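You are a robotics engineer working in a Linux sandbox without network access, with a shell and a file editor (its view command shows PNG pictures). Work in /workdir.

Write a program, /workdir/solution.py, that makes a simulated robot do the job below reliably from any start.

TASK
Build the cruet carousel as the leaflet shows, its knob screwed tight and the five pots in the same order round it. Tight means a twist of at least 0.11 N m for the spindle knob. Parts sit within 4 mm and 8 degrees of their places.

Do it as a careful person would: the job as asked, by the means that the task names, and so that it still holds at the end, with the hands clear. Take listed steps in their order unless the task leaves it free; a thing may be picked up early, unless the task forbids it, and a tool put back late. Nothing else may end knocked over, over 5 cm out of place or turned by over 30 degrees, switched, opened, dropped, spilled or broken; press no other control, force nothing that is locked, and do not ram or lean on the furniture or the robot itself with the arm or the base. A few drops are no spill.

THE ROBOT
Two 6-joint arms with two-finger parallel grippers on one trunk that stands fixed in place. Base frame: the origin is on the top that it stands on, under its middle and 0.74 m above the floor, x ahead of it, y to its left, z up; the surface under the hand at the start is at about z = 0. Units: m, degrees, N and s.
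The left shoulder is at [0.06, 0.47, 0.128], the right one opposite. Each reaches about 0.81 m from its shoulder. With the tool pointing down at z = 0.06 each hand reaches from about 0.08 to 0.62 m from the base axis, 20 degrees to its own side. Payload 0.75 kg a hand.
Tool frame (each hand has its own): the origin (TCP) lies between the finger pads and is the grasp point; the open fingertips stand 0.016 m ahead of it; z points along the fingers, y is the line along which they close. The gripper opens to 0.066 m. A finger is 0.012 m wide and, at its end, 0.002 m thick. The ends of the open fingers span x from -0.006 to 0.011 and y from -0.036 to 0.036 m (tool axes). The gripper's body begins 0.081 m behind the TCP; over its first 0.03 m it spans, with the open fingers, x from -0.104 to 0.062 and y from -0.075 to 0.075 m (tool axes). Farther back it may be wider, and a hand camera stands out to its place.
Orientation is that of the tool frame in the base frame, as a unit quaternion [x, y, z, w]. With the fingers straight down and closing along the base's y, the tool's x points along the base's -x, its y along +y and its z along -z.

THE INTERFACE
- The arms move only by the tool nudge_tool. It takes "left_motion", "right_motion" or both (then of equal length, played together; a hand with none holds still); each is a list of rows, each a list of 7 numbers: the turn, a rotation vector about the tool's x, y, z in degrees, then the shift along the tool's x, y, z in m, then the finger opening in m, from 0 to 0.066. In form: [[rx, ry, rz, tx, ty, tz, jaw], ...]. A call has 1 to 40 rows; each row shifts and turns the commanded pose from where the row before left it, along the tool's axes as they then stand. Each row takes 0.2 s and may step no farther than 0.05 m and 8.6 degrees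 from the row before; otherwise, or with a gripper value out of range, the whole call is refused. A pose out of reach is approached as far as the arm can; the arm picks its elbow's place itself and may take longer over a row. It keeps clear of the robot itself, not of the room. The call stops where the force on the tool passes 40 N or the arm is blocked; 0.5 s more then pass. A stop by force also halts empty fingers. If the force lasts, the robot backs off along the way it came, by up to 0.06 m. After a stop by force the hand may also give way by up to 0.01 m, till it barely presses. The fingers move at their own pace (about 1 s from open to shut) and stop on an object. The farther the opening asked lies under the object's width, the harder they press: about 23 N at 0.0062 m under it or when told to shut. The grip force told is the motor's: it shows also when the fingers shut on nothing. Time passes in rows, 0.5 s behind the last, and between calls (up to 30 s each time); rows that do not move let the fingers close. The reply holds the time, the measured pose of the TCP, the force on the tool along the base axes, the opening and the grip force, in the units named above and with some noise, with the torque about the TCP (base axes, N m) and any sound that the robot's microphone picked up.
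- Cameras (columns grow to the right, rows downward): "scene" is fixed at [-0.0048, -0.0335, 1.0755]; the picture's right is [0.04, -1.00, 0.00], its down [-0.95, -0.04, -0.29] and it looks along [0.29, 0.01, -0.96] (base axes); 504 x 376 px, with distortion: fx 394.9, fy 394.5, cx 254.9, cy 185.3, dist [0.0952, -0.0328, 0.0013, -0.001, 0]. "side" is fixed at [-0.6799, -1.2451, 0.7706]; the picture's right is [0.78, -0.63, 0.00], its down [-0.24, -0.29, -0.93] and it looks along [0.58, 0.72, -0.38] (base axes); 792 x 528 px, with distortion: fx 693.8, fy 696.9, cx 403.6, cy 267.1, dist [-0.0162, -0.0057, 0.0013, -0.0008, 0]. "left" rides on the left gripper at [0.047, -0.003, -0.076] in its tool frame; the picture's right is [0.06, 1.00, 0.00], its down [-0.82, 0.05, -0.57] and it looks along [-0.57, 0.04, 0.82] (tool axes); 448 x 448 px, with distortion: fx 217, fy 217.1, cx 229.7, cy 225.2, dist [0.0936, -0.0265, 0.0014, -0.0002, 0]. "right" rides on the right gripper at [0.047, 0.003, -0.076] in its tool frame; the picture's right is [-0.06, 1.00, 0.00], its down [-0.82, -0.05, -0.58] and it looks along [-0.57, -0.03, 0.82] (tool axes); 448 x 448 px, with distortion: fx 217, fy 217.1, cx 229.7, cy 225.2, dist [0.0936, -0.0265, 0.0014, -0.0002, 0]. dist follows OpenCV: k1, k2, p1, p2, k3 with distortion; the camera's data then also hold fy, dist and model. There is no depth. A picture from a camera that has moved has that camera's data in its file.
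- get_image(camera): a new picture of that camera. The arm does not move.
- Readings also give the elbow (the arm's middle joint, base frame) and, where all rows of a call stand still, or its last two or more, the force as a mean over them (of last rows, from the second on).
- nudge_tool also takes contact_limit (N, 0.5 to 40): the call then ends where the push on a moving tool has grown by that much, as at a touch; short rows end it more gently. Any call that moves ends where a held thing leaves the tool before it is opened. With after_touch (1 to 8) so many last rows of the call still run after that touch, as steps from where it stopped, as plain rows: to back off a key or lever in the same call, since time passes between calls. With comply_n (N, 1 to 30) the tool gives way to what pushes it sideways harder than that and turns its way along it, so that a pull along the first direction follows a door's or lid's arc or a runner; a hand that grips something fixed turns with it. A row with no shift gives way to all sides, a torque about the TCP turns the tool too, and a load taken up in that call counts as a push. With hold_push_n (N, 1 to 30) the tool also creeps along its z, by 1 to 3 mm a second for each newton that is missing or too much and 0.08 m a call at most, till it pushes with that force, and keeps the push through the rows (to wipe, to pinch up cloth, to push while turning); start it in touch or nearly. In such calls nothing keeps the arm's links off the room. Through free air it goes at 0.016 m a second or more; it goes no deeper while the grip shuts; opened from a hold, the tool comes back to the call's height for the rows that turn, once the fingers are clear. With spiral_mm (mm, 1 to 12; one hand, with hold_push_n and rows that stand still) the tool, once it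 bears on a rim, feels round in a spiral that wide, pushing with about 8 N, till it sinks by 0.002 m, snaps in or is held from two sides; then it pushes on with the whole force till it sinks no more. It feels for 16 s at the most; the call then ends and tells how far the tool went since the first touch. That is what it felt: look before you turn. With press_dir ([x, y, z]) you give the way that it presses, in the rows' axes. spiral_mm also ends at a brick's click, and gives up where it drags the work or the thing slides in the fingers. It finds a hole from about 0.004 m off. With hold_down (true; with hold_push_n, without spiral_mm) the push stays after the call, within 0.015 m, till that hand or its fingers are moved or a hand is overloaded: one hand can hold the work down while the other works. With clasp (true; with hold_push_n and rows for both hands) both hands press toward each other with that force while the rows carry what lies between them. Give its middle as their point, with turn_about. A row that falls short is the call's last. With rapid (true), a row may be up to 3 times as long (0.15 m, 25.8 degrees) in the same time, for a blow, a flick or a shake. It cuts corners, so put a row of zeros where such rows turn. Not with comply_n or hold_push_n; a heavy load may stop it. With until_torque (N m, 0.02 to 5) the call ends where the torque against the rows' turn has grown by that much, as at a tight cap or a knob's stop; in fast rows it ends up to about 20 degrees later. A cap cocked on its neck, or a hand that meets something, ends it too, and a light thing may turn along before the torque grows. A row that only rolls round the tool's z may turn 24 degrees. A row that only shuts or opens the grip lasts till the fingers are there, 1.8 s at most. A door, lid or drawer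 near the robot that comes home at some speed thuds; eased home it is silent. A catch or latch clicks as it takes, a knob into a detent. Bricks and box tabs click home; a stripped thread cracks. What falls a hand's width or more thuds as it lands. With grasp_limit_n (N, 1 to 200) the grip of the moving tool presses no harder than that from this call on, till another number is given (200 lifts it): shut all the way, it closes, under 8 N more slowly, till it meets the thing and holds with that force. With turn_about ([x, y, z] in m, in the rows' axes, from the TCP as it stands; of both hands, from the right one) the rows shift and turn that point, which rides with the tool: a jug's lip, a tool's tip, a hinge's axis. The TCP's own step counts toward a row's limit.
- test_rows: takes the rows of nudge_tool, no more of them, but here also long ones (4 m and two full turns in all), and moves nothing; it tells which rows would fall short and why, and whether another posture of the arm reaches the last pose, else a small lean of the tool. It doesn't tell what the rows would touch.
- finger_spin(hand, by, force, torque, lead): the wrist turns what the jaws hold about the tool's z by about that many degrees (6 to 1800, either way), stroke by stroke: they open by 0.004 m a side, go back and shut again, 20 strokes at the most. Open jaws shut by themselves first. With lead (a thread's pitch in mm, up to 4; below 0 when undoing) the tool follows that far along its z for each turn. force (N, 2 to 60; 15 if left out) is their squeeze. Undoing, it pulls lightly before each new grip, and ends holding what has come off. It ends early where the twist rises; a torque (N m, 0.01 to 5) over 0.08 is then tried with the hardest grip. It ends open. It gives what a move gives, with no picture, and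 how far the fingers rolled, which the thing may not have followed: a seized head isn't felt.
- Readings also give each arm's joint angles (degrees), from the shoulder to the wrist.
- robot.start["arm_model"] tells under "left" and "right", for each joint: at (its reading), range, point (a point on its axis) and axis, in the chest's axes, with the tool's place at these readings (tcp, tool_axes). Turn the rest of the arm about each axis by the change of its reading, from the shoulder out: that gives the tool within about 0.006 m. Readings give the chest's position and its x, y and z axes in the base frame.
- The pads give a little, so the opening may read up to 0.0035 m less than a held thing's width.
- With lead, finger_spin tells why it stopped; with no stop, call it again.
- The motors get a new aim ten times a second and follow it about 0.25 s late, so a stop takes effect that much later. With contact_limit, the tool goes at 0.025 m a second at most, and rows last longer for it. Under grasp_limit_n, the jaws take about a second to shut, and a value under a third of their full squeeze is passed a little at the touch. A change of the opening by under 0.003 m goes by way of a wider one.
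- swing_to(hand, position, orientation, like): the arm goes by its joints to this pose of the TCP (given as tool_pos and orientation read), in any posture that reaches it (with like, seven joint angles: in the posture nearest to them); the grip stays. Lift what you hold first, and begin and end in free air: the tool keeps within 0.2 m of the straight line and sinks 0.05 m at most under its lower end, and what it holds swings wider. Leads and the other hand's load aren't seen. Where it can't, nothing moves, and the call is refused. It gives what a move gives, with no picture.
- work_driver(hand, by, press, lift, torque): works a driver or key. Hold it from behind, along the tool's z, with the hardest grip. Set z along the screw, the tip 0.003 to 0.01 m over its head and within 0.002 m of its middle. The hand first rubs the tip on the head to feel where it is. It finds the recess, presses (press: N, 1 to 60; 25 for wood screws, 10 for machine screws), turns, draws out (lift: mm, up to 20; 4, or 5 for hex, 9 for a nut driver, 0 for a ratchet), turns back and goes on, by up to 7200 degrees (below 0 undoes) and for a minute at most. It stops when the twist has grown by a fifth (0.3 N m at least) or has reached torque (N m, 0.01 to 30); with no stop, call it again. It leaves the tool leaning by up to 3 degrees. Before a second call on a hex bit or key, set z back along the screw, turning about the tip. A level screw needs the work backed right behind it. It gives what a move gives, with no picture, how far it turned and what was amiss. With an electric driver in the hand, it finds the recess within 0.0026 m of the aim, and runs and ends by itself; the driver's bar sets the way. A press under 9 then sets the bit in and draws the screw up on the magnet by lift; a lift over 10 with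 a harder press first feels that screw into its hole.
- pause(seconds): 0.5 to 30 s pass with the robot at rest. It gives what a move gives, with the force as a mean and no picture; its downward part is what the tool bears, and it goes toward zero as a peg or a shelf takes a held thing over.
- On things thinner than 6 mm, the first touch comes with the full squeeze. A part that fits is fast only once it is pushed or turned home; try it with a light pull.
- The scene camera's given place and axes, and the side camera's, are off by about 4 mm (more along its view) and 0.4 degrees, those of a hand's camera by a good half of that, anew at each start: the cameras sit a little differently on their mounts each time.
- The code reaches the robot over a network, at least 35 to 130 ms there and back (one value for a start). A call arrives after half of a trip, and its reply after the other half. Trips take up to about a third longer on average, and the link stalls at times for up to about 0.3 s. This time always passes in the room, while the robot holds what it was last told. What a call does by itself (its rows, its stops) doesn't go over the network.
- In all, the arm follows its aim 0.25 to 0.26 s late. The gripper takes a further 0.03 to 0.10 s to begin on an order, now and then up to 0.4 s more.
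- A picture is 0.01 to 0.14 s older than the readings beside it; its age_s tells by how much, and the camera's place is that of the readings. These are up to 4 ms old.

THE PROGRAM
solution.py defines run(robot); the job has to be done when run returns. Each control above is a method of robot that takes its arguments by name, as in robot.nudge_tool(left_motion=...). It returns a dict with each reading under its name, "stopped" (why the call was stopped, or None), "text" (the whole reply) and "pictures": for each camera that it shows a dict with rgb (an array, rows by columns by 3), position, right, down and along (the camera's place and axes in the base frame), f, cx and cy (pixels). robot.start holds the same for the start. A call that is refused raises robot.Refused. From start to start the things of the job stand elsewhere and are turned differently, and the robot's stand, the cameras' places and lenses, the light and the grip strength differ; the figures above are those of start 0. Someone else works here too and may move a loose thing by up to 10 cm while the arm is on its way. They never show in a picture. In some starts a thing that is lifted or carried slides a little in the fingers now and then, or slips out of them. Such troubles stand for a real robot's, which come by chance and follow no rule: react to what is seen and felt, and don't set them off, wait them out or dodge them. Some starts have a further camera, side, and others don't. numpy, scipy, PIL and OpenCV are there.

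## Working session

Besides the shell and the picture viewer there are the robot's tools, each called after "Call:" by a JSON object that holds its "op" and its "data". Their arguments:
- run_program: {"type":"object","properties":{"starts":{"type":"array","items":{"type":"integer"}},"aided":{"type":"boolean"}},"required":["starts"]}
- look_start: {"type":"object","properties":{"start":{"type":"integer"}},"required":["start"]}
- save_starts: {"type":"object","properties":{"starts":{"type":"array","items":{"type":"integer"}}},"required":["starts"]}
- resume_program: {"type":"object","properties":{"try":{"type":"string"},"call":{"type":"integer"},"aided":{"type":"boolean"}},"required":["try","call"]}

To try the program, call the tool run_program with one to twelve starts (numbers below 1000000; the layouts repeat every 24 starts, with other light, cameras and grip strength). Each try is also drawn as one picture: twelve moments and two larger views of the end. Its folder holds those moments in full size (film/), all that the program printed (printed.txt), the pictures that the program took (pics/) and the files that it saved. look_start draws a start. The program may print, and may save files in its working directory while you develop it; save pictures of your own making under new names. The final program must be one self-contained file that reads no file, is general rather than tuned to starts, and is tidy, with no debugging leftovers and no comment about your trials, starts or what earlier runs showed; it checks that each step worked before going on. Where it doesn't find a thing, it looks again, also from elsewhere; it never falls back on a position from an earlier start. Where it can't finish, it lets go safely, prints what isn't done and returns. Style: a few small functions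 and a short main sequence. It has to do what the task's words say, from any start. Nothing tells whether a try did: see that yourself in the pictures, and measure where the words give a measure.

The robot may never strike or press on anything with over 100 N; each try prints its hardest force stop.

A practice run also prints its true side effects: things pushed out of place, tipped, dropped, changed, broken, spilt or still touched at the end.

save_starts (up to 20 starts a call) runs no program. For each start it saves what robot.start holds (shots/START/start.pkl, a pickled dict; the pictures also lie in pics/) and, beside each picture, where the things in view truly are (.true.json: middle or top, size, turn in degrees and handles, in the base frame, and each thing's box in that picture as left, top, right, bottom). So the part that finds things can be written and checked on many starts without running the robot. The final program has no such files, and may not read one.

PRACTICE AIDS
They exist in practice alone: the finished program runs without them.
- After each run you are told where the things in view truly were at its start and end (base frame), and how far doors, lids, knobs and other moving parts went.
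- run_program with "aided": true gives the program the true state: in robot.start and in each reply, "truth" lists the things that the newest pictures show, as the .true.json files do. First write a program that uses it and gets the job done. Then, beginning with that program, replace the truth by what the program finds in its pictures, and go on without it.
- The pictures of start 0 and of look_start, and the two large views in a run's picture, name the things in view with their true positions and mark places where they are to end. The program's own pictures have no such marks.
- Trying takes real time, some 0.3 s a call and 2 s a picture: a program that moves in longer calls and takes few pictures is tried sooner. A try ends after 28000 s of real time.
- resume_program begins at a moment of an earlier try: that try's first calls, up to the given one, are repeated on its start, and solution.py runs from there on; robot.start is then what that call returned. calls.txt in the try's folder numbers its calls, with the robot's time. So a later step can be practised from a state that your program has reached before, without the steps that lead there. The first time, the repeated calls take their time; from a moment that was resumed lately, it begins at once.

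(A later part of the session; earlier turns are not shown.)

```bash
cd /workdir && cat src/e_see.py
```

```text
# ---------------------------------------------------------------- outlines in pictures (sizes in mm)

def lathe(*profile, count=40, x=0, y=0):
    """Corner points of a convex turned piece; the profile holds pairs of radius and height."""
    a = around(count)
    return np.vstack([np.stack([x + r * np.cos(a), y + r * np.sin(a), z + 0 * a], 1) for r, z in profile]) * MM


def prism(x0, x1, *section):
    return np.array([(x, y, z) for x in (x0, x1) for y, z in section]) * MM


def fork(x, foot, block_top, top):
    """A post with two prongs, as three convex pieces."""
    return [prism(x - 2.7, x + 2.7, (-7.3, foot), (7.3, foot), (7.3, block_top), (-7.3, block_top))] + [
        prism(x - 2.7, x + 2.7, (3.9 * s, block_top), (7.3 * s, block_top), (7.3 * s, top), (5.6 * s, top),
              (3.9 * s, top - 4.5)) for s in (-1, 1)]


@dataclass(eq=False)
class Layer:
    """Convex pieces whose joint outline shows as a fall (sign 1) or a rise (sign -1) of a cue toward the outside."""
    pieces: list
    cue: str
    sign: int = 1
    step: float = 2.5

    def contour(self, view, pose):
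        """Points on the outline and its tangents there, in the thing's frame."""
        points, tangents, owners, hulls = [], [], [], []
        for k, piece in enumerate(self.pieces):
            flat = (view.rays(apply(pose, piece)) * view.picture['f']).astype(np.float32)
            ring = cv2.convexHull(flat, returnPoints=False).ravel()
            hulls.append(flat[ring])
            sides = np.roll(piece[ring], -1, 0) - piece[ring]
            run = np.r_[0, np.cumsum(norm(np.roll(flat[ring], -1, 0) - flat[ring], axis=1))]
            at = np.interp(np.arange(self.step / 2, run[-1], self.step), run, np.arange(len(run)))
            i = np.minimum(at.astype(int), len(ring) - 1)
            points.append(piece[ring][i] + sides[i] * (at - i)[:, None])
            tangents.append(sides[i])
            owners.append(np.full(len(i), k))
        points, tangents, owners = map(np.concatenate, (points, tangents, owners))
        outside = view.rays(apply(pose, points)) * view.picture['f'] + 1.5 * view.normals(pose, points, tangents)
        keep = np.ones(len(points), bool)
        for k, hull in enumerate(hulls):
            near = np.flatnonzero(np.all((outside > hull.min(0)) & (outside < hull.max(0)), 1) & (owners != k))
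            sides, offsets = np.roll(hull, -1, 0) - hull, outside[near, None] - hull
            keep[near[np.all(sides[:, 0] * offsets[..., 1] >= sides[:, 1] * offsets[..., 0], 1)]] = False
        return points[keep], tangents[keep]


class Turned:
    """A turned part, given by the corners (radius, height, whether it shows as a rim) of its profile from the foot up."""
    cue, sign = 'any', 1

    def __init__(self, *corners):
        corners = np.array(corners, float)
        self.profile, self.rims = corners[:, :2] * MM, corners[corners[:, 2] > 0, :2] * MM
        closed = np.vstack([(-9, corners[0, 1]), corners[:, :2], (-9, corners[-1, 1])])
        section = cv2.fillPoly(np.zeros((560, 160), np.uint8), [np.round((closed + (0, 20)) * 4).astype(np.int32)], 1)
        self.section = cv2.erode(section, np.ones((5, 5)))

    def contour(self, view, pose):
        """Points on the visible rims and flanks and their tangents, in the part's frame."""
        eye = (inv(pose) @ view.pose)[:3, 3]
        step = 2 * norm(eye) / view.picture['f']
        lines = [np.array([r + 0 * a, a, z + 0 * a, 0 * a, 1 + 0 * a, 0 * a])
                 for r, z in self.rims for a in [around(max(6, int(2 * np.pi * r / step)))]]
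        for (r, z), (dr, dz) in zip(self.profile, np.diff(self.profile, axis=0)):
            offset, span = r * dz + dr * (eye[Z] - z), dz * norm(eye[:2])
            if dz > 0 and abs(offset) < span:
                count = int(np.hypot(dr, dz) * norm(eye[:2]) / norm(eye) / step)
                t = (np.arange(count) + 0.5) / max(count, 1)
                for a in np.arctan2(eye[Y], eye[X]) + np.arccos(offset / span) * np.array([-1, 1]):
                    lines.append(np.array([r + t * dr, a + 0 * t, z + t * dz, dr + 0 * t, 0 * t, dz + 0 * t]))
        r, a, z, dr, da, dz = np.hstack(lines)
        points = np.stack([r * np.cos(a), r * np.sin(a), z], 1)
        tangents = np.stack([dr * np.cos(a) - r * da * np.sin(a), dr * np.sin(a) + r * da * np.cos(a), dz], 1)
        toward = (eye - points) / norm(eye - points, axis=1, keepdims=True)
        x, y, z = np.moveaxis(points + np.geomspace(1, 90, 24)[:, None, None] * MM * toward, -1, 0) / MM
        hidden = sample(self.section, np.stack([np.hypot(x, y), z + 20], -1) * 4, order=0).any(0)
        return points[~hidden], tangents[~hidden]


CRUET_SHAPE = Turned((22.7, 0.5, 1), (22.9, 51, 1), (12, 68, 0), (12, 76, 0), (13.5, 76, 0), (13.4, 84, 1), (10, 86, 0))
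SHAKER_SHAPE = Turned((22.7, 0.5, 1), (22.9, 49.5, 1), (19.6, 55, 1), (19.3, 61.5, 1), (12, 63.5, 0), (0, 64, 0))
SHAPES = {
    'vinegar': CRUET_SHAPE, 'soy': CRUET_SHAPE, 'salt': SHAKER_SHAPE, 'pepper': SHAKER_SHAPE,
    'chilli': Turned((22.7, 0.5, 1), (23, 46, 1), (20, 46, 1), (20, 4, 0)),
    'lid': Turned((19, 0, 0), (19, 5, 0), (23.5, 5, 1), (23.4, 8, 1), (5, 13, 0), (5, 18, 0), (7.3, 20, 0), (7.3, 26, 1)),
    'knob': Turned((10.7, 0, 1), (10.7, 14, 0), (14.8, 15, 1), (14.8, 26, 1), (12.6, 28, 1)),
    'roller': Turned((2.4, -14.8, 1), (2.4, -6, 0), (11.2, -5.8, 1), (12, -4.5, 0),
                     (12, 4.5, 0), (11.2, 5.8, 1), (2.4, 6, 0), (2.4, 14.8, 1)),
}
RING_PLACES = RING_RADIUS * np.c_[np.cos(around(5)), np.sin(around(5))]
FORKS = Layer([apply(rot(Z, a), piece) for a in around(6) for x in (64.3, 84.4) for piece in fork(x, 17.6, 29.2, 39.15)],
              'brass', step=2)
DISC = Layer([lathe((100, 0), (100, 15.3), (97.7, 17.6), count=120)], 'green', step=4)
SPINDLE = Layer([lathe((5.85, 17.6), (5.85, 92), count=16), lathe((2.8, 92), (2.8, 102), count=16)], 'any', step=3)
PLATE = Layer([lathe((110, 0), (110, 6), count=120)], 'wood', step=4)
RINGS = Layer([lathe((27.7, 12), x=x, y=y) for x, y in RING_PLACES], 'light', step=3)
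RING_HOLES = Layer([lathe((25.2, 12), x=x, y=y) for x, y in RING_PLACES], 'light', -1, step=3)
PLATTER = [PLATE, RINGS, RING_HOLES]
FINGER_HULL = np.array([(x, y, z) for z, thick, xs in [(17, 3, (1, 11)), (0, 10, (-7, 13)), (-20, 18, (-18, 16)),
                                                       (-45, 24, (-29, 27))] for x in xs for y in (-1, thick)]) * MM


def camera_pose(picture):
    pose = shift(*picture['position'])
    pose[:3, :3] = Rotation.from_matrix(np.c_[picture['right'], picture['down'], picture['along']]).as_matrix()
    return pose


class View:
    """A picture with the camera's pose and a mask of the pixels that nothing known hides."""

    def __init__(self, picture, pose):
        self.picture, self.pose = picture, pose
        self.rgb = cv2.GaussianBlur(picture['rgb'].astype(np.float32), (0, 0), 0.6)
        self.free = np.pad(np.ones(np.subtract(self.rgb.shape[:2], 2), np.uint8), 1)

    def rays(self, points):
        local = (points - self.pose[:3, 3]) @ self.pose[:3, :3]
        return np.clip(local[..., :2] / np.maximum(local[..., 2:], 0.005), -3, 3)

    def pixels(self, points):
        x, y = np.moveaxis(self.rays(points), -1, 0)
        p = self.picture
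        k1, k2, p1, p2, k3 = p.get('dist', np.zeros(5))
        r2 = np.minimum(x * x + y * y, 2.2)
        scale = 1 + r2 * (k1 + r2 * (k2 + r2 * k3))
        return np.stack([p['f'] * (x * scale + 2 * p1 * x * y + p2 * (r2 + 2 * x * x)) + p['cx'],
                         p.get('fy', p['f']) * (y * scale + p1 * (r2 + 2 * y * y) + 2 * p2 * x * y) + p['cy']], -1)

    def normals(self, pose, points, tangents):
        along = self.pixels(apply(pose, points + 1e-3 * tangents)) - self.pixels(apply(pose, points))
        return along[:, ::-1] * (1, -1) / (norm(along, axis=1, keepdims=True) + 1e-12)

    def hide(self, points, margin=2):
        """Masks the pixels of a convex body."""
        hull = cv2.convexHull(np.round(self.pixels(points)).astype(np.int32))
        cv2.fillConvexPoly(self.free, hull, 0)
        cv2.polylines(self.free, [hull], True, 0, 2 * margin + 1)

    def hide_solids(self, solids, margin=1):
        for solid in solids:
            self.hide(corners(solid), margin)

    def hide_balls(self, centres, radii):
        depths = (centres - self.pose[:3, 3]) @ self.pose[:3, Z]
        for pixel, size in zip(self.pixels(centres)[depths > 0.1], (radii / depths)[depths > 0.1]):
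            cv2.circle(self.free, tuple(pixel.astype(int).tolist()), int(size * self.picture['f']) + 4, 0, -1)

    def shows(self, pixels):
        return sample(self.free, pixels, order=0, mode='constant') > 0

    def share_of(self, thing):
        """How much of a small part's outline is in view and near enough to be made out."""
        points, _ = SHAPES[thing.kind].contour(self, thing.pose)
        return self.shows(self.pixels(apply(thing.pose, points))).mean() * (norm(thing.middle - self.pose[:3, 3]) < 0.45)

    def disproves(self, thing):
        """Whether the part's place is in plain view from close above and shows nothing like it."""
        sight = self.pose[:3, 3] - thing.middle
        return (norm(sight) < 0.3 and sight[Z] > 0.8 * norm(sight) and self.share_of(thing) > 0.9
                and search(self, SHAPES[thing.kind], thing.pose[None], 0.008)[0] < 0.25)

    @cached_property
    def cues(self):
        r, g, b = np.moveaxis(self.rgb, -1, 0)
        total = r + g + b + 30
        return {'any': np.log(self.rgb + 20), 'brass': 3 * (r - b) / total, 'green': 8 * (g - r) / total,
                'light': np.log(g + 20), 'blue': np.log(b + 20), 'wood': 5 * (r - 2 * g + b) / total}

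    @cached_property
    def grain(self):
        """For each pixel the doubled direction of its edge as a complex number, up to 1 in size for a clear edge."""
        smooth = cv2.GaussianBlur(self.cues['any'], (0, 0), 0.6)
        slope = np.gradient(smooth, axis=1) + 1j * np.gradient(smooth, axis=0)
        return np.complex64(np.sum(slope ** 2, -1) / (np.sum(np.abs(slope) ** 2, -1) + GRAIN ** 2))


GRAIN = 0.035


def sample(image, pixels, order=1, mode='nearest'):
    return map_coordinates(image, [pixels[..., 1], pixels[..., 0]], order=order, mode=mode)


def outline(view, layer, pose):
    """The visible points of the layer's outline in the thing's frame, their pixels and the normals there."""
    points, tangents = layer.contour(view, pose)
    pixels, normals = view.pixels(apply(pose, points)), view.normals(pose, points, tangents)
    keep = view.shows(pixels - 2 * normals) & view.shows(pixels + 2 * normals)
    return points[keep], pixels[keep], normals[keep]


def edges(view, layer, pose, reach):
    """For each outline point the strongest edge within reach pixels along its normal."""
    points, pixels, normals = outline(view, layer, pose)
    span = np.arange(-reach - 1.5, reach + 1.51, 0.5)
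    probes = pixels[:, None] + span[:, None] * normals[:, None]
    cue = view.cues[layer.cue if reach > 2 or layer.cue == 'light' else 'any']
    slopes = np.array([gaussian_filter1d(sample(plane, probes), 1.5, axis=1, order=1)
                       for plane in np.moveaxis(np.atleast_3d(cue), -1, 0)])
    strength = (norm(slopes, axis=0) if cue.ndim == 3 else -layer.sign * slopes[0]) * view.shows(probes)
    i = np.argmax((strength * np.exp(-0.35 * (span / reach) ** 2))[:, 3:-3], 1) + 3
    a, b, c = (strength[np.arange(len(i)), i + d] for d in (-1, 0, 1))
    offsets = span[i] + 0.5 * np.clip(0.5 * (a - c) / np.minimum(a - 2 * b + c, -1e-9), -1, 1)
    return points, pixels + normals * offsets[:, None], normals, np.clip((b - 0.01) / 0.06, 0, 1)


@dataclass
class Fit:
    pose: np.ndarray
    support: float          # the share of the visible outline that lies on an edge
    count: int              # how many outline points were visible
    information: np.ndarray


def fit(view, layers, prior, doubt, reaches, start=None, axes=np.eye(3)):
    """Moves the layers' outline onto the picture's edges; doubt is that of the prior's turn and shift along the axes."""
    frame = np.kron(np.eye(2), axes)
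    stiffness = frame @ np.diag(np.asarray(doubt) ** -2.0) @ frame.T
    pose, trials = prior if start is None else start, np.vstack([np.zeros(6), 1e-5 * np.eye(6)])
    for reach in reaches:
        points, found, normals, weights = map(np.concatenate, zip(*(edges(view, layer, pose, reach) for layer in layers)))
        for _ in range(4):
            misses = np.sum((view.pixels(apply(moved(pose, trials), points)) - found) * normals, -1)
            slope, miss = (misses[1:] - misses[0]) / 1e-5, misses[0]
            scale = max(0.6, reach / 4)
            weighted = slope * weights / (1 + (miss / scale) ** 2) / (2 * scale) ** 2
            information = weighted @ slope.T
            pose = moved(pose, -np.linalg.solve(information + stiffness,
                                                weighted @ miss + stiffness @ difference(pose, prior)))
    support = np.sum((np.abs(miss) < 1) & (weights > 0.15)) / max(len(miss), 1)
    return Fit(pose, support, len(miss), information)


def search(view, shape, poses, reach, axes=np.eye(3)[:2]):
    """Shifts each pose along the two axes by up to reach. Gives the one whose outline runs best with the picture's edges."""
    stride = 1.5 * norm((poses[0] - view.pose)[:3, 3]) / view.picture['f']
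    span = np.arange(-int(reach / stride), int(reach / stride) + 1) * stride
    shifts = np.array([pair for pair in product(span, span) if np.hypot(*pair) <= reach])
    best = -1, poses[0]
    for pose in poses:
        points, tangents = shape.contour(view, pose)
        pixels = view.pixels(apply(pose, points) + np.vstack([np.zeros(3), axes * MM])[:, None])
        pixels = pixels[0] + np.tensordot(shifts / MM, pixels[1:] - pixels[0], 1)
        u, v = np.moveaxis(np.clip(pixels + 0.5, 0, np.subtract(view.free.shape[::-1], 1)).astype(int), -1, 0)
        shown = view.free[v, u]
        agreement = (view.grain[v, u] * shown @ (view.normals(pose, points, tangents) @ (1, -1j)) ** 2).real
        score = agreement / np.maximum(shown.sum(1), 0.85 * len(points))
        best = max(best, (score.max(), shift(*shifts[np.argmax(score)] @ axes) @ pose), key=lambda pair: pair[0])
    return best


def agreement(view, shape, pose):
    return search(view, shape, pose[None], 0)[0]


def best_of(view, poses, cue, inside, outside):
    """Of the poses, the one at which the cue is highest on the inside points and lowest on the outside points."""
    means = []
    for points in (inside, outside):
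        pixels = view.pixels(apply(poses, points))
        shown = view.shows(pixels)
        means.append((np.sum(sample(cue, pixels) * shown, 1), shown.sum(1)))
    (high, n), (low, m) = means
    score = (high / np.maximum(n, 1) - low / np.maximum(m, 1)) * np.sqrt(np.minimum(n / len(inside), m / len(outside)))
    return poses[np.argmax(score)], score.max()


def grid_about(pose, half, step):
    span = np.arange(-half, half + step / 2, step)
    return shift(*np.reshape(np.meshgrid(span, span), (2, -1))) @ pose


def fit_base(view, guess, tilt=0.5 * DEG, height=2 * MM, half=0.012):
    """The base near the guess; its turn is the one nearest to the guess's."""
    doubt = [tilt, tilt, 1, 0.05, 0.05, height]
    pose, _ = best_of(view, grid_about(guess, half, 0.004), view.cues['green'], lathe((92, 17.6)), lathe((108, 4)))
    pose = fit(view, [DISC], guess, doubt, (12, 8, 5), pose).pose
    posts = np.vstack([lathe((r, z), count=6) for r in (64.3, 84.4) for z in (24, 30)])
    pose, _ = best_of(view, pose @ rot(Z, np.arange(-30, 30, 1.5) * DEG), view.cues['brass'], posts, apply(rot(Z, 0.4), posts))
    pose = fit(view, [DISC, FORKS], guess, doubt, (8, 6, 4, 3), pose).pose
    return fit(view, [DISC, FORKS, SPINDLE], guess, doubt, (3, 2, 2), pose)


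def fit_platter(view, guess, tilt=0.5 * DEG, height=2 * MM, half=0.012):
    """The platter near the guess; its turn is the one nearest to the guess's."""
    doubt = [tilt, tilt, 1, 0.05, 0.05, height]
    pose, _ = best_of(view, grid_about(guess, half, 0.004), view.cues['wood'], lathe((106, 6)), lathe((116, 0)))
    pose = fit(view, [PLATE], guess, doubt, (10, 6), pose).pose
    on, off = (np.vstack([lathe((r, 12), count=24, x=x, y=y) for x, y in RING_PLACES]) for r in (26.5, 20))
    blurred = cv2.GaussianBlur(view.cues['light'], (0, 0), 2)
    pose, _ = best_of(view, pose @ rot(Z, np.arange(-36, 36, 1.0) * DEG), blurred, on, off)
    return fit(view, PLATTER, guess, doubt, (8, 6, 4, 3, 2, 2), pose)


# ---------------------------------------------------------------- the hands' cameras

def camera_of(side, read, camera, errors):
    """Where a hand's camera truly is, given the readings and the place that they tell for it."""
    mounted = inv(tool_at(SHOULDER[side], read)) @ camera
    return tool_at(SHOULDER[side] + errors[14:], true_joints(read, errors)) @ moved(mounted, errors[8:14])


def look(arm):
    picture = arm.robot.get_image(camera=arm.side)['pictures'][arm.side]
    view = View(picture, camera_of(arm.side, arm.read, camera_pose(picture), arm.errors))
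    for side in (1, -1):
        view.hide(apply(arm.tool, (FINGER_HULL + (0, arm.width / 2, 0)) * (1, side, 1)))
    return view


def calibrate(arm, base):
    """Finds the errors of the arm's readings that best explain its sightings of the level base; gives the worst miss."""
    def misses(x):
        pose = shift(*x[-3:-1]) @ base.pose @ rot(Z, x[-1])
        seen = [weight @ difference(camera_of(arm.side, read, camera, x[:-3]) @ relative, pose)
                for read, camera, relative, weight in arm.sightings]
        return np.concatenate(seen + [x / np.r_[ERROR_DOUBT, BASE_DOUBT, BASE_DOUBT, 1]])

    solution = least_squares(misses, np.r_[arm.errors, 0, 0, 0], x_scale=0.01)
    arm.errors = solution.x[:-3]
    return np.abs(solution.fun[:-len(solution.x)]).max()


BASE_DOUBT = 4 * MM
```

```bash
cd /workdir && cat src/f_find.py; cat src/g_job.py
```

```text
# ---------------------------------------------------------------- finding the big things from above

CELL = 3 * MM
TABLE = np.stack(np.meshgrid(np.arange(-0.12, 0.76, CELL), np.arange(-0.6, 0.66, CELL), 0.0, indexing='ij'), -1)[:, :, 0]
TRAYS = 'roller tray', 'platter tray'


def frame(length, width, z=0, count=6):
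    """Points round a rectangle."""
    corners = np.array([(1, 1, 0), (-1, 1, 0), (-1, -1, 0), (1, -1, 0)]) * (length / 2, width / 2, 0) + (0, 0, z)
    return np.linspace(corners, np.roll(corners, -1, 0), count, endpoint=False).reshape(-1, 3) * MM


def sheet(margin):
    """Points round the leaflet's face."""
    return apply(rot(Y, -65 * DEG) @ shift(146 * MM), frame(292 + 2 * margin, 420 + 2 * margin))


TRAY_RIM = Layer([np.vstack([lathe((12, 0), (12, 12), count=16, x=x, y=y) for x in (-153, 153) for y in (-128, 128)])],
                 'brass', step=6)
CRADLE_POSTS = Layer([apply(shift(x * MM, y * MM) @ rot(Z, np.pi / 2), piece) for x, y in CRADLES for piece in fork(0, 5, 16, 26)],
                     'light', -1)
CRADLE_TOPS = np.c_[CRADLES, np.full(len(CRADLES), 16)] * MM


def anywhere(view, cue, inside, outside, turns=(0,), away_from=()):
    """The pose on the table at which the cue is highest on the inside points against the outside points."""
    places = TABLE[40:-30:5, 30:-30:5].reshape(-1, 3)
    for pose in away_from:
        places = places[norm(places - pose[:3, 3], axis=1) > 0.24]
    cue = cv2.GaussianBlur(view.cues[cue], (0, 0), 1.5)
    return max((best_of(view, shift(*places.T) @ rot(Z, turn * DEG), cue, inside, outside) for turn in turns),
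               key=lambda pair: pair[1])[0]


def fit_flat(view, layers, guess, reaches):
    return fit(view, layers, guess, [1e-4, 1e-4, 5 * DEG, 0.02, 0.02, 1e-4], reaches)


def find_leaflet(view):
    pose = anywhere(view, 'blue', sheet(-15), sheet(20), range(-30, 31, 6))
    return fit_flat(view, [Layer([sheet(0)], 'blue', step=4)], pose, (8, 5, 3)).pose


def find_trays(view):
    """The poses of the tray with the cradles and of the other one."""
    poses = []
    for _ in TRAYS:
        pose = anywhere(view, 'brass', frame(300, 250, 5), frame(360, 310), range(-90, 90, 9), poses)
        poses.append(fit_flat(view, [TRAY_RIM], pose, (10, 6, 3)).pose)
    ways = np.array([pose @ rot(Z, turn) for pose in poses for turn in around(2)])
    dark = -cv2.erode(view.cues['light'], np.ones((5, 5)))
    pose, _ = best_of(view, ways, dark, CRADLE_TOPS, np.vstack([CRADLE_TOPS + (side, 0, 0) for side in (-0.03, 0.03)]))
    return pose, max(poses, key=lambda other: apart(other, pose))


def find_base(view):
    return fit_base(view, anywhere(view, 'green', lathe((88, 17.6), (50, 17.6), count=16), lathe((112, 0))), half=0.016)


def find_platter(view, height):
    pose = anywhere(view, 'wood', lathe((104, 6 + height / MM), (40, 6 + height / MM), count=16), lathe((125, height / MM)))
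    return fit_platter(view, shift(z=height) @ pose, half=0.016)


# ---------------------------------------------------------------- finding the small parts with a hand's camera

@dataclass
class Paint:
    """How a part stands out: by a sum of log red, green and blue beyond a least value, on a band round its axis (mm)."""
    weights: tuple
    least: float
    contrast: float
    radius: float
    height: float
    sure: float = 0.5       # the score from which its outline is believed


PAINTS = {
    'vinegar': Paint((0, 1, -1), 0.65, 0.1, 18, 58), 'salt': Paint((-1, 0, 1), 0.22, 0.06, 21.3, 52),
    'pepper': Paint((-0.7, 1, -0.3), 0.08, 0.012, 21.3, 52), 'chilli': Paint((1, -1.5, 0.5), 0.3, 0.1, 21, 45),
    'lid': Paint((1, -1.5, 0.5), 0.3, 0.1, 17, 10), 'soy': Paint((-0.3, 0, 1.3), -9, 0.22, 18, 58, 0.45),
    'knob': Paint((-0.4, -0.6, 0), 0.1, 0.33, 14, 27, 0.6), 'roller': Paint((-0.3, 0, 1.3), -9, 0.16, 12, 0, 0.33),
}


def floor_at(world, points):
    """The height of whatever a loose part would rest on there."""
    height = np.zeros(points.shape[:-1])
    for thing in world.all(*TRAYS, 'base', 'platter'):
        pose, size = thing.solids[0]
        top = pose[Z, 3] + size[3] - (6 * MM if thing.kind == 'platter' else 0)
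        inside = distance((pose, size), points * (1, 1, 0) + pose[Z, 3] * UP) < 0
        height = np.where(inside, np.maximum(height, top), height)
    return height


def tint(view, floor):
    """The picture's log colours less those of the bare table."""
    inner = np.s_[40:-50:5, 50:-50:5]
    bare = view.pixels(TABLE[inner][floor[inner] == 0])
    u, v = bare[view.shows(bare)].astype(int).T
    colours = view.cues['any']
    return colours - np.median(colours[v, u] if len(u) > 20 else colours[view.free > 0], 0)


def spots(view, paint, cue, floor, count):
    """The places on the table at which the cue stands out most as a spot of the paint's size."""
    lift = max(paint.height - 8, 16) * MM * UP
    points = TABLE + floor[..., None] * UP + lift
    near = np.abs(TABLE - view.pose[:3, 3]).max(-1) < 0.45
    pixels = np.full(floor.shape + (2,), -1, np.float32)
    pixels[near] = view.pixels(points[near])
    shown = cv2.remap(view.free, pixels, None, cv2.INTER_NEAREST) & (norm(points - view.pose[:3, 3], axis=-1) < 0.45)
    cue = cv2.dilate(np.where(shown, cv2.remap(cue, pixels, None, cv2.INTER_LINEAR), -9), np.ones((3, 3))) * shown
    share, total = (cv2.GaussianBlur(np.float32(a), (0, 0), 0.5 * paint.radius * MM / CELL) for a in (shown, cue))
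    mean = np.where(share > 0.4, total / np.maximum(share, 0.4), -9)
    i, j = np.nonzero(shown & (share > 0.6))
    steps = np.round(lathe((1.8 * paint.radius + 4, 0), count=8)[:, :2] / CELL).astype(int)
    ring = np.sort([mean[(i + di) % mean.shape[0], (j + dj) % mean.shape[1]] for di, dj in steps], 0)
    contrast = np.zeros_like(mean)
    contrast[i, j] = (mean[i, j] - ring[-2]) * (ring[-4] > -9)
    peaks = (contrast > paint.contrast) & (contrast == cv2.dilate(contrast, np.ones((11, 11))))
    return list((points[peaks] - lift)[np.argsort(-contrast[peaks])[:count]])


def stands_out(view, paint, cue, pose):
    """Whether the cue on the upper, near side of the part's band exceeds that on the floor round it."""
    toward = pose[:3, :3].T @ ((view.pose - pose)[:3, 3] + 0.3 * UP)
    side = pose @ rot(Z, np.arctan2(toward[Y], toward[X]) + np.linspace(-0.7, 0.7, 9))
    band = view.pixels(apply(side, np.array([[paint.radius, 0, paint.height]]) * MM)[:, 0])
    ring = view.pixels(apply(pose, paint.height * MM * UP[None]) + lathe((1.8 * paint.radius + 4, 0), count=20))
    ring = ring[view.shows(ring)]
    return len(ring) > 3 and np.median(sample(cue, band)) - np.percentile(sample(cue, ring), 80) > 0.4 * paint.contrast


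def resting_poses(kind):
    """The ways in which a part rests over the origin, in groups, the usual one first."""
    if kind == 'roller':
        return [shift(z=12 * MM) @ rot(Z, around(count) * share) @ rot(Y, tilt * DEG)
                for count, share, tilt in ((15, 0.5, 90), (24, 1, 46))]
    if kind in POTS:
        length = SHAPES[kind].profile[-1, 1]
        return [np.eye(4)[None], shift(z=23 * MM) @ rot(Z, around(24)) @ rot(Y, np.pi / 2) @ shift(z=-length / 2)]
    return [np.eye(4)[None]]


def match(view, kind, place, reach):
    """The score and the pose of the part that best fits the picture near the place on the floor."""
    shape, best = SHAPES[kind], (-1, None)
    for rank, poses in enumerate(resting_poses(kind)):
        if best[0] < PAINTS[kind].sure + 0.05:
            _, pose = search(view, shape, shift(*place) @ poses, reach)
            pose = fit(view, [shape], pose, [0.3 * DEG, 0.3 * DEG, 10 * DEG, 0.01, 0.01, 1.5 * MM], (4, 2, 1.5)).pose
            best = max(best, (agreement(view, shape, pose) - 0.04 * rank, pose), key=lambda pair: pair[0])
    return best


def track_trays(world, view):
    for tray in world.all(*TRAYS):
        layers, pose = [TRAY_RIM], tray.pose
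        if tray.kind == 'roller tray' and view.shows(view.pixels(apply(pose, CRADLE_TOPS))).sum() > 3:
            beside = np.vstack([CRADLE_TOPS + (side, 0, 0) for side in (-0.016, 0.016)])
            pose, _ = best_of(view, grid_about(pose, 0.015, 0.002), -view.cues['light'], CRADLE_TOPS, beside)
            layers.append(CRADLE_POSTS)
        if apart(pose, view.pose) < 0.3:
            found = fit(view, layers, tray.pose, [1e-4, 1e-4, 1 * DEG, 5 * MM, 5 * MM, 1e-4], (8 // len(layers), 3, 3), pose)
            if found.count > 40 and found.support > 0.5:
                tray.pose = found.pose


def candidates(world, view, kind, colours, floor):
    """Scores and poses of parts of that kind: where some are known to lie, and where the colours suggest one."""
    paint, found = PAINTS[kind], []
    cue = np.maximum(colours @ np.float32(paint.weights), paint.least)

    def test(place, reach, need):
        score, pose = match(view, kind, place, reach)
        if score > need and stands_out(view, paint, cue, pose):
            found.append((score, Thing(kind, pose)))

    for thing in world.loose(kind):
        if view.share_of(thing) > 0.7:
            test(thing.middle * (1, 1, 0) + floor_at(world, thing.middle) * UP, 0.014, paint.sure - 0.1)
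    for place in spots(view, paint, cue, floor, 6 if kind == 'roller' else 2) if kind == 'roller' or not found else []:
        if all(norm((place - thing.middle)[:2]) > 0.02 for _, thing in found):
            test(place, 0.012 if kind == 'roller' else 0.03, paint.sure)
    return found


def overlap(a, b):
    radii = [SOLIDS[thing.kind][0][1][2] for thing in (a, b)]
    return norm((a.middle - b.middle)[:2]) < 0.7 * sum(radii)


def scan(world, view):
    """Brings the loose parts up to date from a hand's view, the big ones first. Gives those that it shows."""
    view.hide_solids([solid for thing in world.things if thing.fitted for solid in thing.solids])
    track_trays(world, view)
    view.hide_solids(world.one('leaflet').solids + list(POLE) + MOUNTS, 5)
    view.hide_solids([solid for thing in world.all('base', 'platter') for solid in thing.solids[1:]]
                     + world.one('roller tray').solids[len(TRAY):])
    floor = floor_at(world, TABLE)
    colours, seen = tint(view, floor), []
    for group in (POTS + ('lid',), ('roller', 'knob')):
        kinds = [kind for kind in group if world.wanted(kind)]
        for _, new in sorted((pair for kind in kinds for pair in candidates(world, view, kind, colours, floor)),
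                             key=lambda pair: PAINTS[pair[1].kind].sure - pair[0]):
            if not any(overlap(new, other) for other in seen + [t for t in world.all(*PAINTS) if t.fitted]):
                seen.append(world.record(new))
        for thing in world.loose(*kinds):
            if thing not in seen and (any(overlap(thing, other) for other in seen) or view.disproves(thing)):
                world.things.remove(thing)
        view.hide_solids([solid for thing in world.loose(*kinds) for solid in thing.solids])
    return seen


# ---------------------------------------------------------------- looking

def level(pose, height):
    return shift(*pose[:2, 3], height) @ rot(Z, heading(pose))


def sight_base(world, arm, near, range_):
    """Looks at the base from near the given posture and refines the arm's errors; False if the view does not fit."""
    base = world.one('base')
    travel(world, arm, viewpoint(world, arm, base.pose[:3, 3] + 0.02 * UP, range_, near))
    view = look(arm)
    rough = len(arm.sightings) < 2
    found = fit_base(view, base.pose, (4 if rough else 2) * DEG, (10 if rough else 5) * MM, 0.06 if rough else 0.02)
    note('sight', arm.side, found.support, found.count, difference(found.pose, base.pose))
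    if found.support < 0.5:
        return False
    spread = inv(found.information + np.eye(6)) + np.diag([0.15 * DEG] * 3 + [0.5 * MM] * 3) ** 2
    arm.sightings.append((arm.read, camera_pose(view.picture), inv(view.pose) @ found.pose, np.linalg.cholesky(inv(spread)).T))
    base.pose = base.pose @ rot(Z, heading(inv(base.pose) @ found.pose))
    worst = calibrate(arm, base)
    note('cal', worst, arm.errors[:11] / DEG, arm.errors[11:] / MM)
    return worst < 4


def learn_errors(world, arm):
    """Views of the base from several sides tell what the arm's readings are off by, if it stands still meanwhile."""
    way = 1 if arm.side == 'left' else -1
    views = (60, 0, 0.28), (85, 100 * way, 0.22), (45, 20 * way, 0.2), (85, -100 * way, 0.22)
    for _ in range(3):
        arm.sightings, arm.errors, place = [], 0 * arm.errors, world.one('base').pose
        x, y, _ = place[:3, 3] - arm.shoulder
        good = sum(sight_base(world, arm, np.array([np.arctan2(y, x) / DEG, 25, 55, 0, wrist, roll]) * DEG, range_)
                   for wrist, roll, range_ in views)
        survey(world)
        if good >= 3 and apart(world.one('base').pose, place) < 3 * MM:
            return
    raise Failed(f"the {arm.side} hand's camera does not find the base")


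def look_at(world, arm, thing, near):
    make_room(world, arm)
    arm.jaw = WIDE
    middle = thing.solids[0][0][:3, 3]
    travel(world, arm, viewpoint(world, arm, middle, 0.26 if thing.kind in ('platter', 'base') else 0.19, near))
    view = look(arm)
    observe(world, arm, view, thing)
    return view


# ---------------------------------------------------------------- handling

NEAR = 0.025
THREAD = 5 * MM         # the knob's way down the thread
STROKE = 145 * DEG      # the wrist turns so far to either side
TIGHT = 0.16            # N m; well over the 0.11 asked for, since the reading is rough


def pick(world, thing, choice):
    arm, grip = choice.arm, choice.grip
    arm.jaw = grip.opening
    travel(world, arm, joints_for(arm.shoulder, choice.pick @ shift(z=-BACK_OFF), stretch=True))
    planned = thing.pose
    observe(world, arm, look(arm), thing)
    if apart(thing.pose, planned) > 0.008:
        raise Failed(f'the {thing.kind} has been moved')
    choice.pick = shift(*(thing.pose - planned)[:3, 3]) @ choice.pick
    near = tool_at(arm.shoulder, joints_for(arm.shoulder, choice.pick @ shift(z=-NEAR), stretch=True))
    arm.follow(arm.line(near))
    arm.trim(near, 2.5 * MM)
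    arm.follow(arm.line(choice.pick), touching=bool(grip.drop))
    note('pick error', difference(arm.tool, choice.pick))
    arm.set_jaw(0)
    note('width', arm.width)
    if not -4 * MM < arm.width - grip.width < 2.5 * MM:
        let_go(arm, grip.opening)
        raise Failed(f'the grip on the {thing.kind} did not take')
    in_hand = inv(arm.tool) @ thing.pose
    arm.carry(thing, shift(y=-in_hand[Y, 3]) @ in_hand)


def let_go(arm, opening):
    """Opens the fingers and draws the hand back along them."""
    if arm.held:
        arm.held.pose = arm.tool @ arm.in_hand
    arm.set_jaw(opening)
    arm.carry(None)
    arm.follow(arm.line(arm.tool @ shift(z=-BACK_OFF), 0.02))


def bring_over(world, arm, grip, seat):
    """Lifts the held part, brings it over the seat and looks at both. Gives the tool's pose for the seat."""
    thing, goal = arm.held, None
    rise = shift(z=hover_height(thing.kind) + 0.016)
    lift = arm.line(shift(z=0.03) @ arm.tool)
    for _ in range(4):
        planned = goal
        cost, _, goal = best_put(world, arm, thing, replace(grip, pose=inv(arm.in_hand)), [seat], planned)
        if not np.isfinite(cost):
            raise Failed(f'the {thing.kind} does not go to its place as it is held')
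        if planned is not None and np.all(np.abs(difference(goal, planned)) < [0.2] * 3 + [0.012] * 3):
            return goal
        travel(world, arm, joints_for(arm.shoulder, rise @ goal, stretch=True), lift)
        lift = lift[:0]
        check_hold(world, arm, look(arm), seat.holder)
    raise Failed(f'the {thing.kind} or its place keeps moving')


def set_down(world, choice, goal):
    arm = choice.arm
    arm.follow(arm.line(shift(z=-1 * MM) @ goal, 0.008), touching=True)
    note('put error', difference(arm.tool, goal))


def slide_on(world, choice, goal):
    """Lowers the platter down the spindle; where it hangs, it feels for the bore."""
    arm = choice.arm
    arm.follow(arm.line(shift(z=0.044) @ goal, 0.005), touching=True)
    note('touch', difference(arm.tool, goal))
    arm.press(5, spiral_mm=3)
    note('end', difference(arm.tool, goal))


def twist_tight(arm, idle):
    """Turns on slowly while the knob resists; True once the twist is high enough."""
    torques = []
    while arm.q[5] < STROKE + 15 * DEG:
        torques.append(arm.roll(2.5 * DEG, 3 * DEG)[arm.side + '_torque'][Z] - idle)
        if len(torques) > 4 and not 0.03 < np.mean(torques[-4:]) < TIGHT:
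            break
    note('twist', idle, np.array(torques))
    return len(torques) > 4 and np.mean(torques[-4:]) >= TIGHT


def screw_on(world, choice, goal):
    """Sets the knob on the stud and turns it, stroke by stroke, till it is tight."""
    arm, axis, idle = choice.arm, (choice.seat.pose @ choice.grip.pose)[:3, 3], [0.04]
    arm.follow(arm.line(shift(z=THREAD - 3 * MM) @ goal, 0.005), touching=True)
    note('touch', difference(arm.tool, goal))
    if (arm.tool - goal)[Z, 3] > THREAD + 1.5 * MM:
        arm.press(5, spiral_mm=3)
        note('spiral', difference(arm.tool, goal))
    for _ in range(12):
        arm.set_jaw(0.046)
        if not arm.aim_known:
            arm.restore_aim()
            for height in (12 * MM, 2 * MM):
                arm.follow(arm.line(shift(*axis + height * UP) @ rot(Z, heading(arm.tool) + np.pi) @ DOWN), touching=True)
        arm.roll(-STROKE - arm.q[5], 23 * DEG)
        arm.set_jaw(0)
        if arm.width < choice.grip.width - 7 * MM:
            raise Failed('the knob is not on its stud')
        reply = arm.roll(STROKE - arm.q[5], 10 * DEG, until_torque=0.05)
        note('stroke', arm.q[5] / DEG, reply[arm.side + '_torque'][Z], arm.width, (arm.tool[:3, 3] - axis) / MM)
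        if not reply['stopped']:
            idle.append(reply[arm.side + '_torque'][Z])
        elif twist_tight(arm, np.median(idle)):
            return
    raise Failed('the knob does not get tight')


def transfer(world, thing, choice, lower=set_down):
    arm, grip = choice.arm, choice.grip
    pick(world, thing, choice)
    goal = bring_over(world, arm, grip, choice.seat)
    arm.follow(arm.line(shift(z=hover_height(thing.kind)) @ goal, 0.006))
    note('before trim', difference(arm.tool, shift(z=hover_height(thing.kind)) @ goal))
    arm.trim(goal, 1 * MM)
    note('hover error', difference(arm.tool, shift(z=hover_height(thing.kind)) @ goal))
    lower(world, choice, goal)
    let_go(arm, min(grip.width + 0.012, WIDE))


def install(world, thing, seats, lower=set_down):
    """Takes the thing to one of the seats and gives that seat."""
    checkpoint(world, '%d_%s' % (Spy.calls, thing.kind))
    for _ in range(8):
        rough = next_move(world, thing, seats)
        look_at(world, rough.arm, rough.thing, joints_for(rough.arm.shoulder, rough.pick))
        choice = next_move(world, thing, seats)
        if (choice.arm, choice.thing) != (rough.arm, rough.thing):
            continue
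        note('choice', choice.thing.kind, choice.arm.side, choice.cost, choice.grip.drop, np.arccos(-choice.pick[Z, Z]) / DEG, choice.seat in seats)
        try:
            transfer(world, choice.thing, choice, lower if choice.seat in seats else set_down)
        except Failed as trouble:
            note('TROUBLE', trouble)
            if choice.arm.held:
                raise
            survey(world)
            continue
        if choice.seat in seats:
            look_at(world, choice.arm, thing, choice.arm.q)
            note('seated', thing.kind, difference(thing.pose, choice.seat.pose)[3:] / MM, thing.pose[:3, Z] @ choice.seat.pose[:3, Z])
            thing.fitted = True
            return choice.seat
    raise Failed(f'the {thing.kind} did not go to its place')


def fit_rollers(world):
    for roller in sorted(world.all('roller'), key=lambda roller: roller.pose[Y, 3]):
        seats = [seat for seat in fork_seats(world.one('base'))
                 if not any(other.fitted and apart(other.pose, seat.pose) < 0.02 for other in world.all('roller'))]
        if not roller.fitted:
            reach = np.array([apart(seat.pose, shift(*SHOULDER['left'])) for seat in seats])
            for seat, cost in zip(seats, 40 * (reach.max() - reach)):
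                seat.cost = cost
            install(world, roller, seats)


def fit_pots(world):
    """The cruets come first, so they get the rings that lie farthest from the arm that brings the pots."""
    rings = ring_seats(world.one('platter'))
    reach = np.array([apart(ring.pose, shift(*SHOULDER['left'])) for ring in rings])
    seats = dict(zip(POTS, np.roll(rings, -np.argmax(reach + np.roll(reach, -1)))))
    for kind in ('vinegar', 'soy', 'pepper', 'salt', 'chilli'):
        if not world.one(kind).fitted:
            install(world, world.one(kind), [seats[kind]])
```

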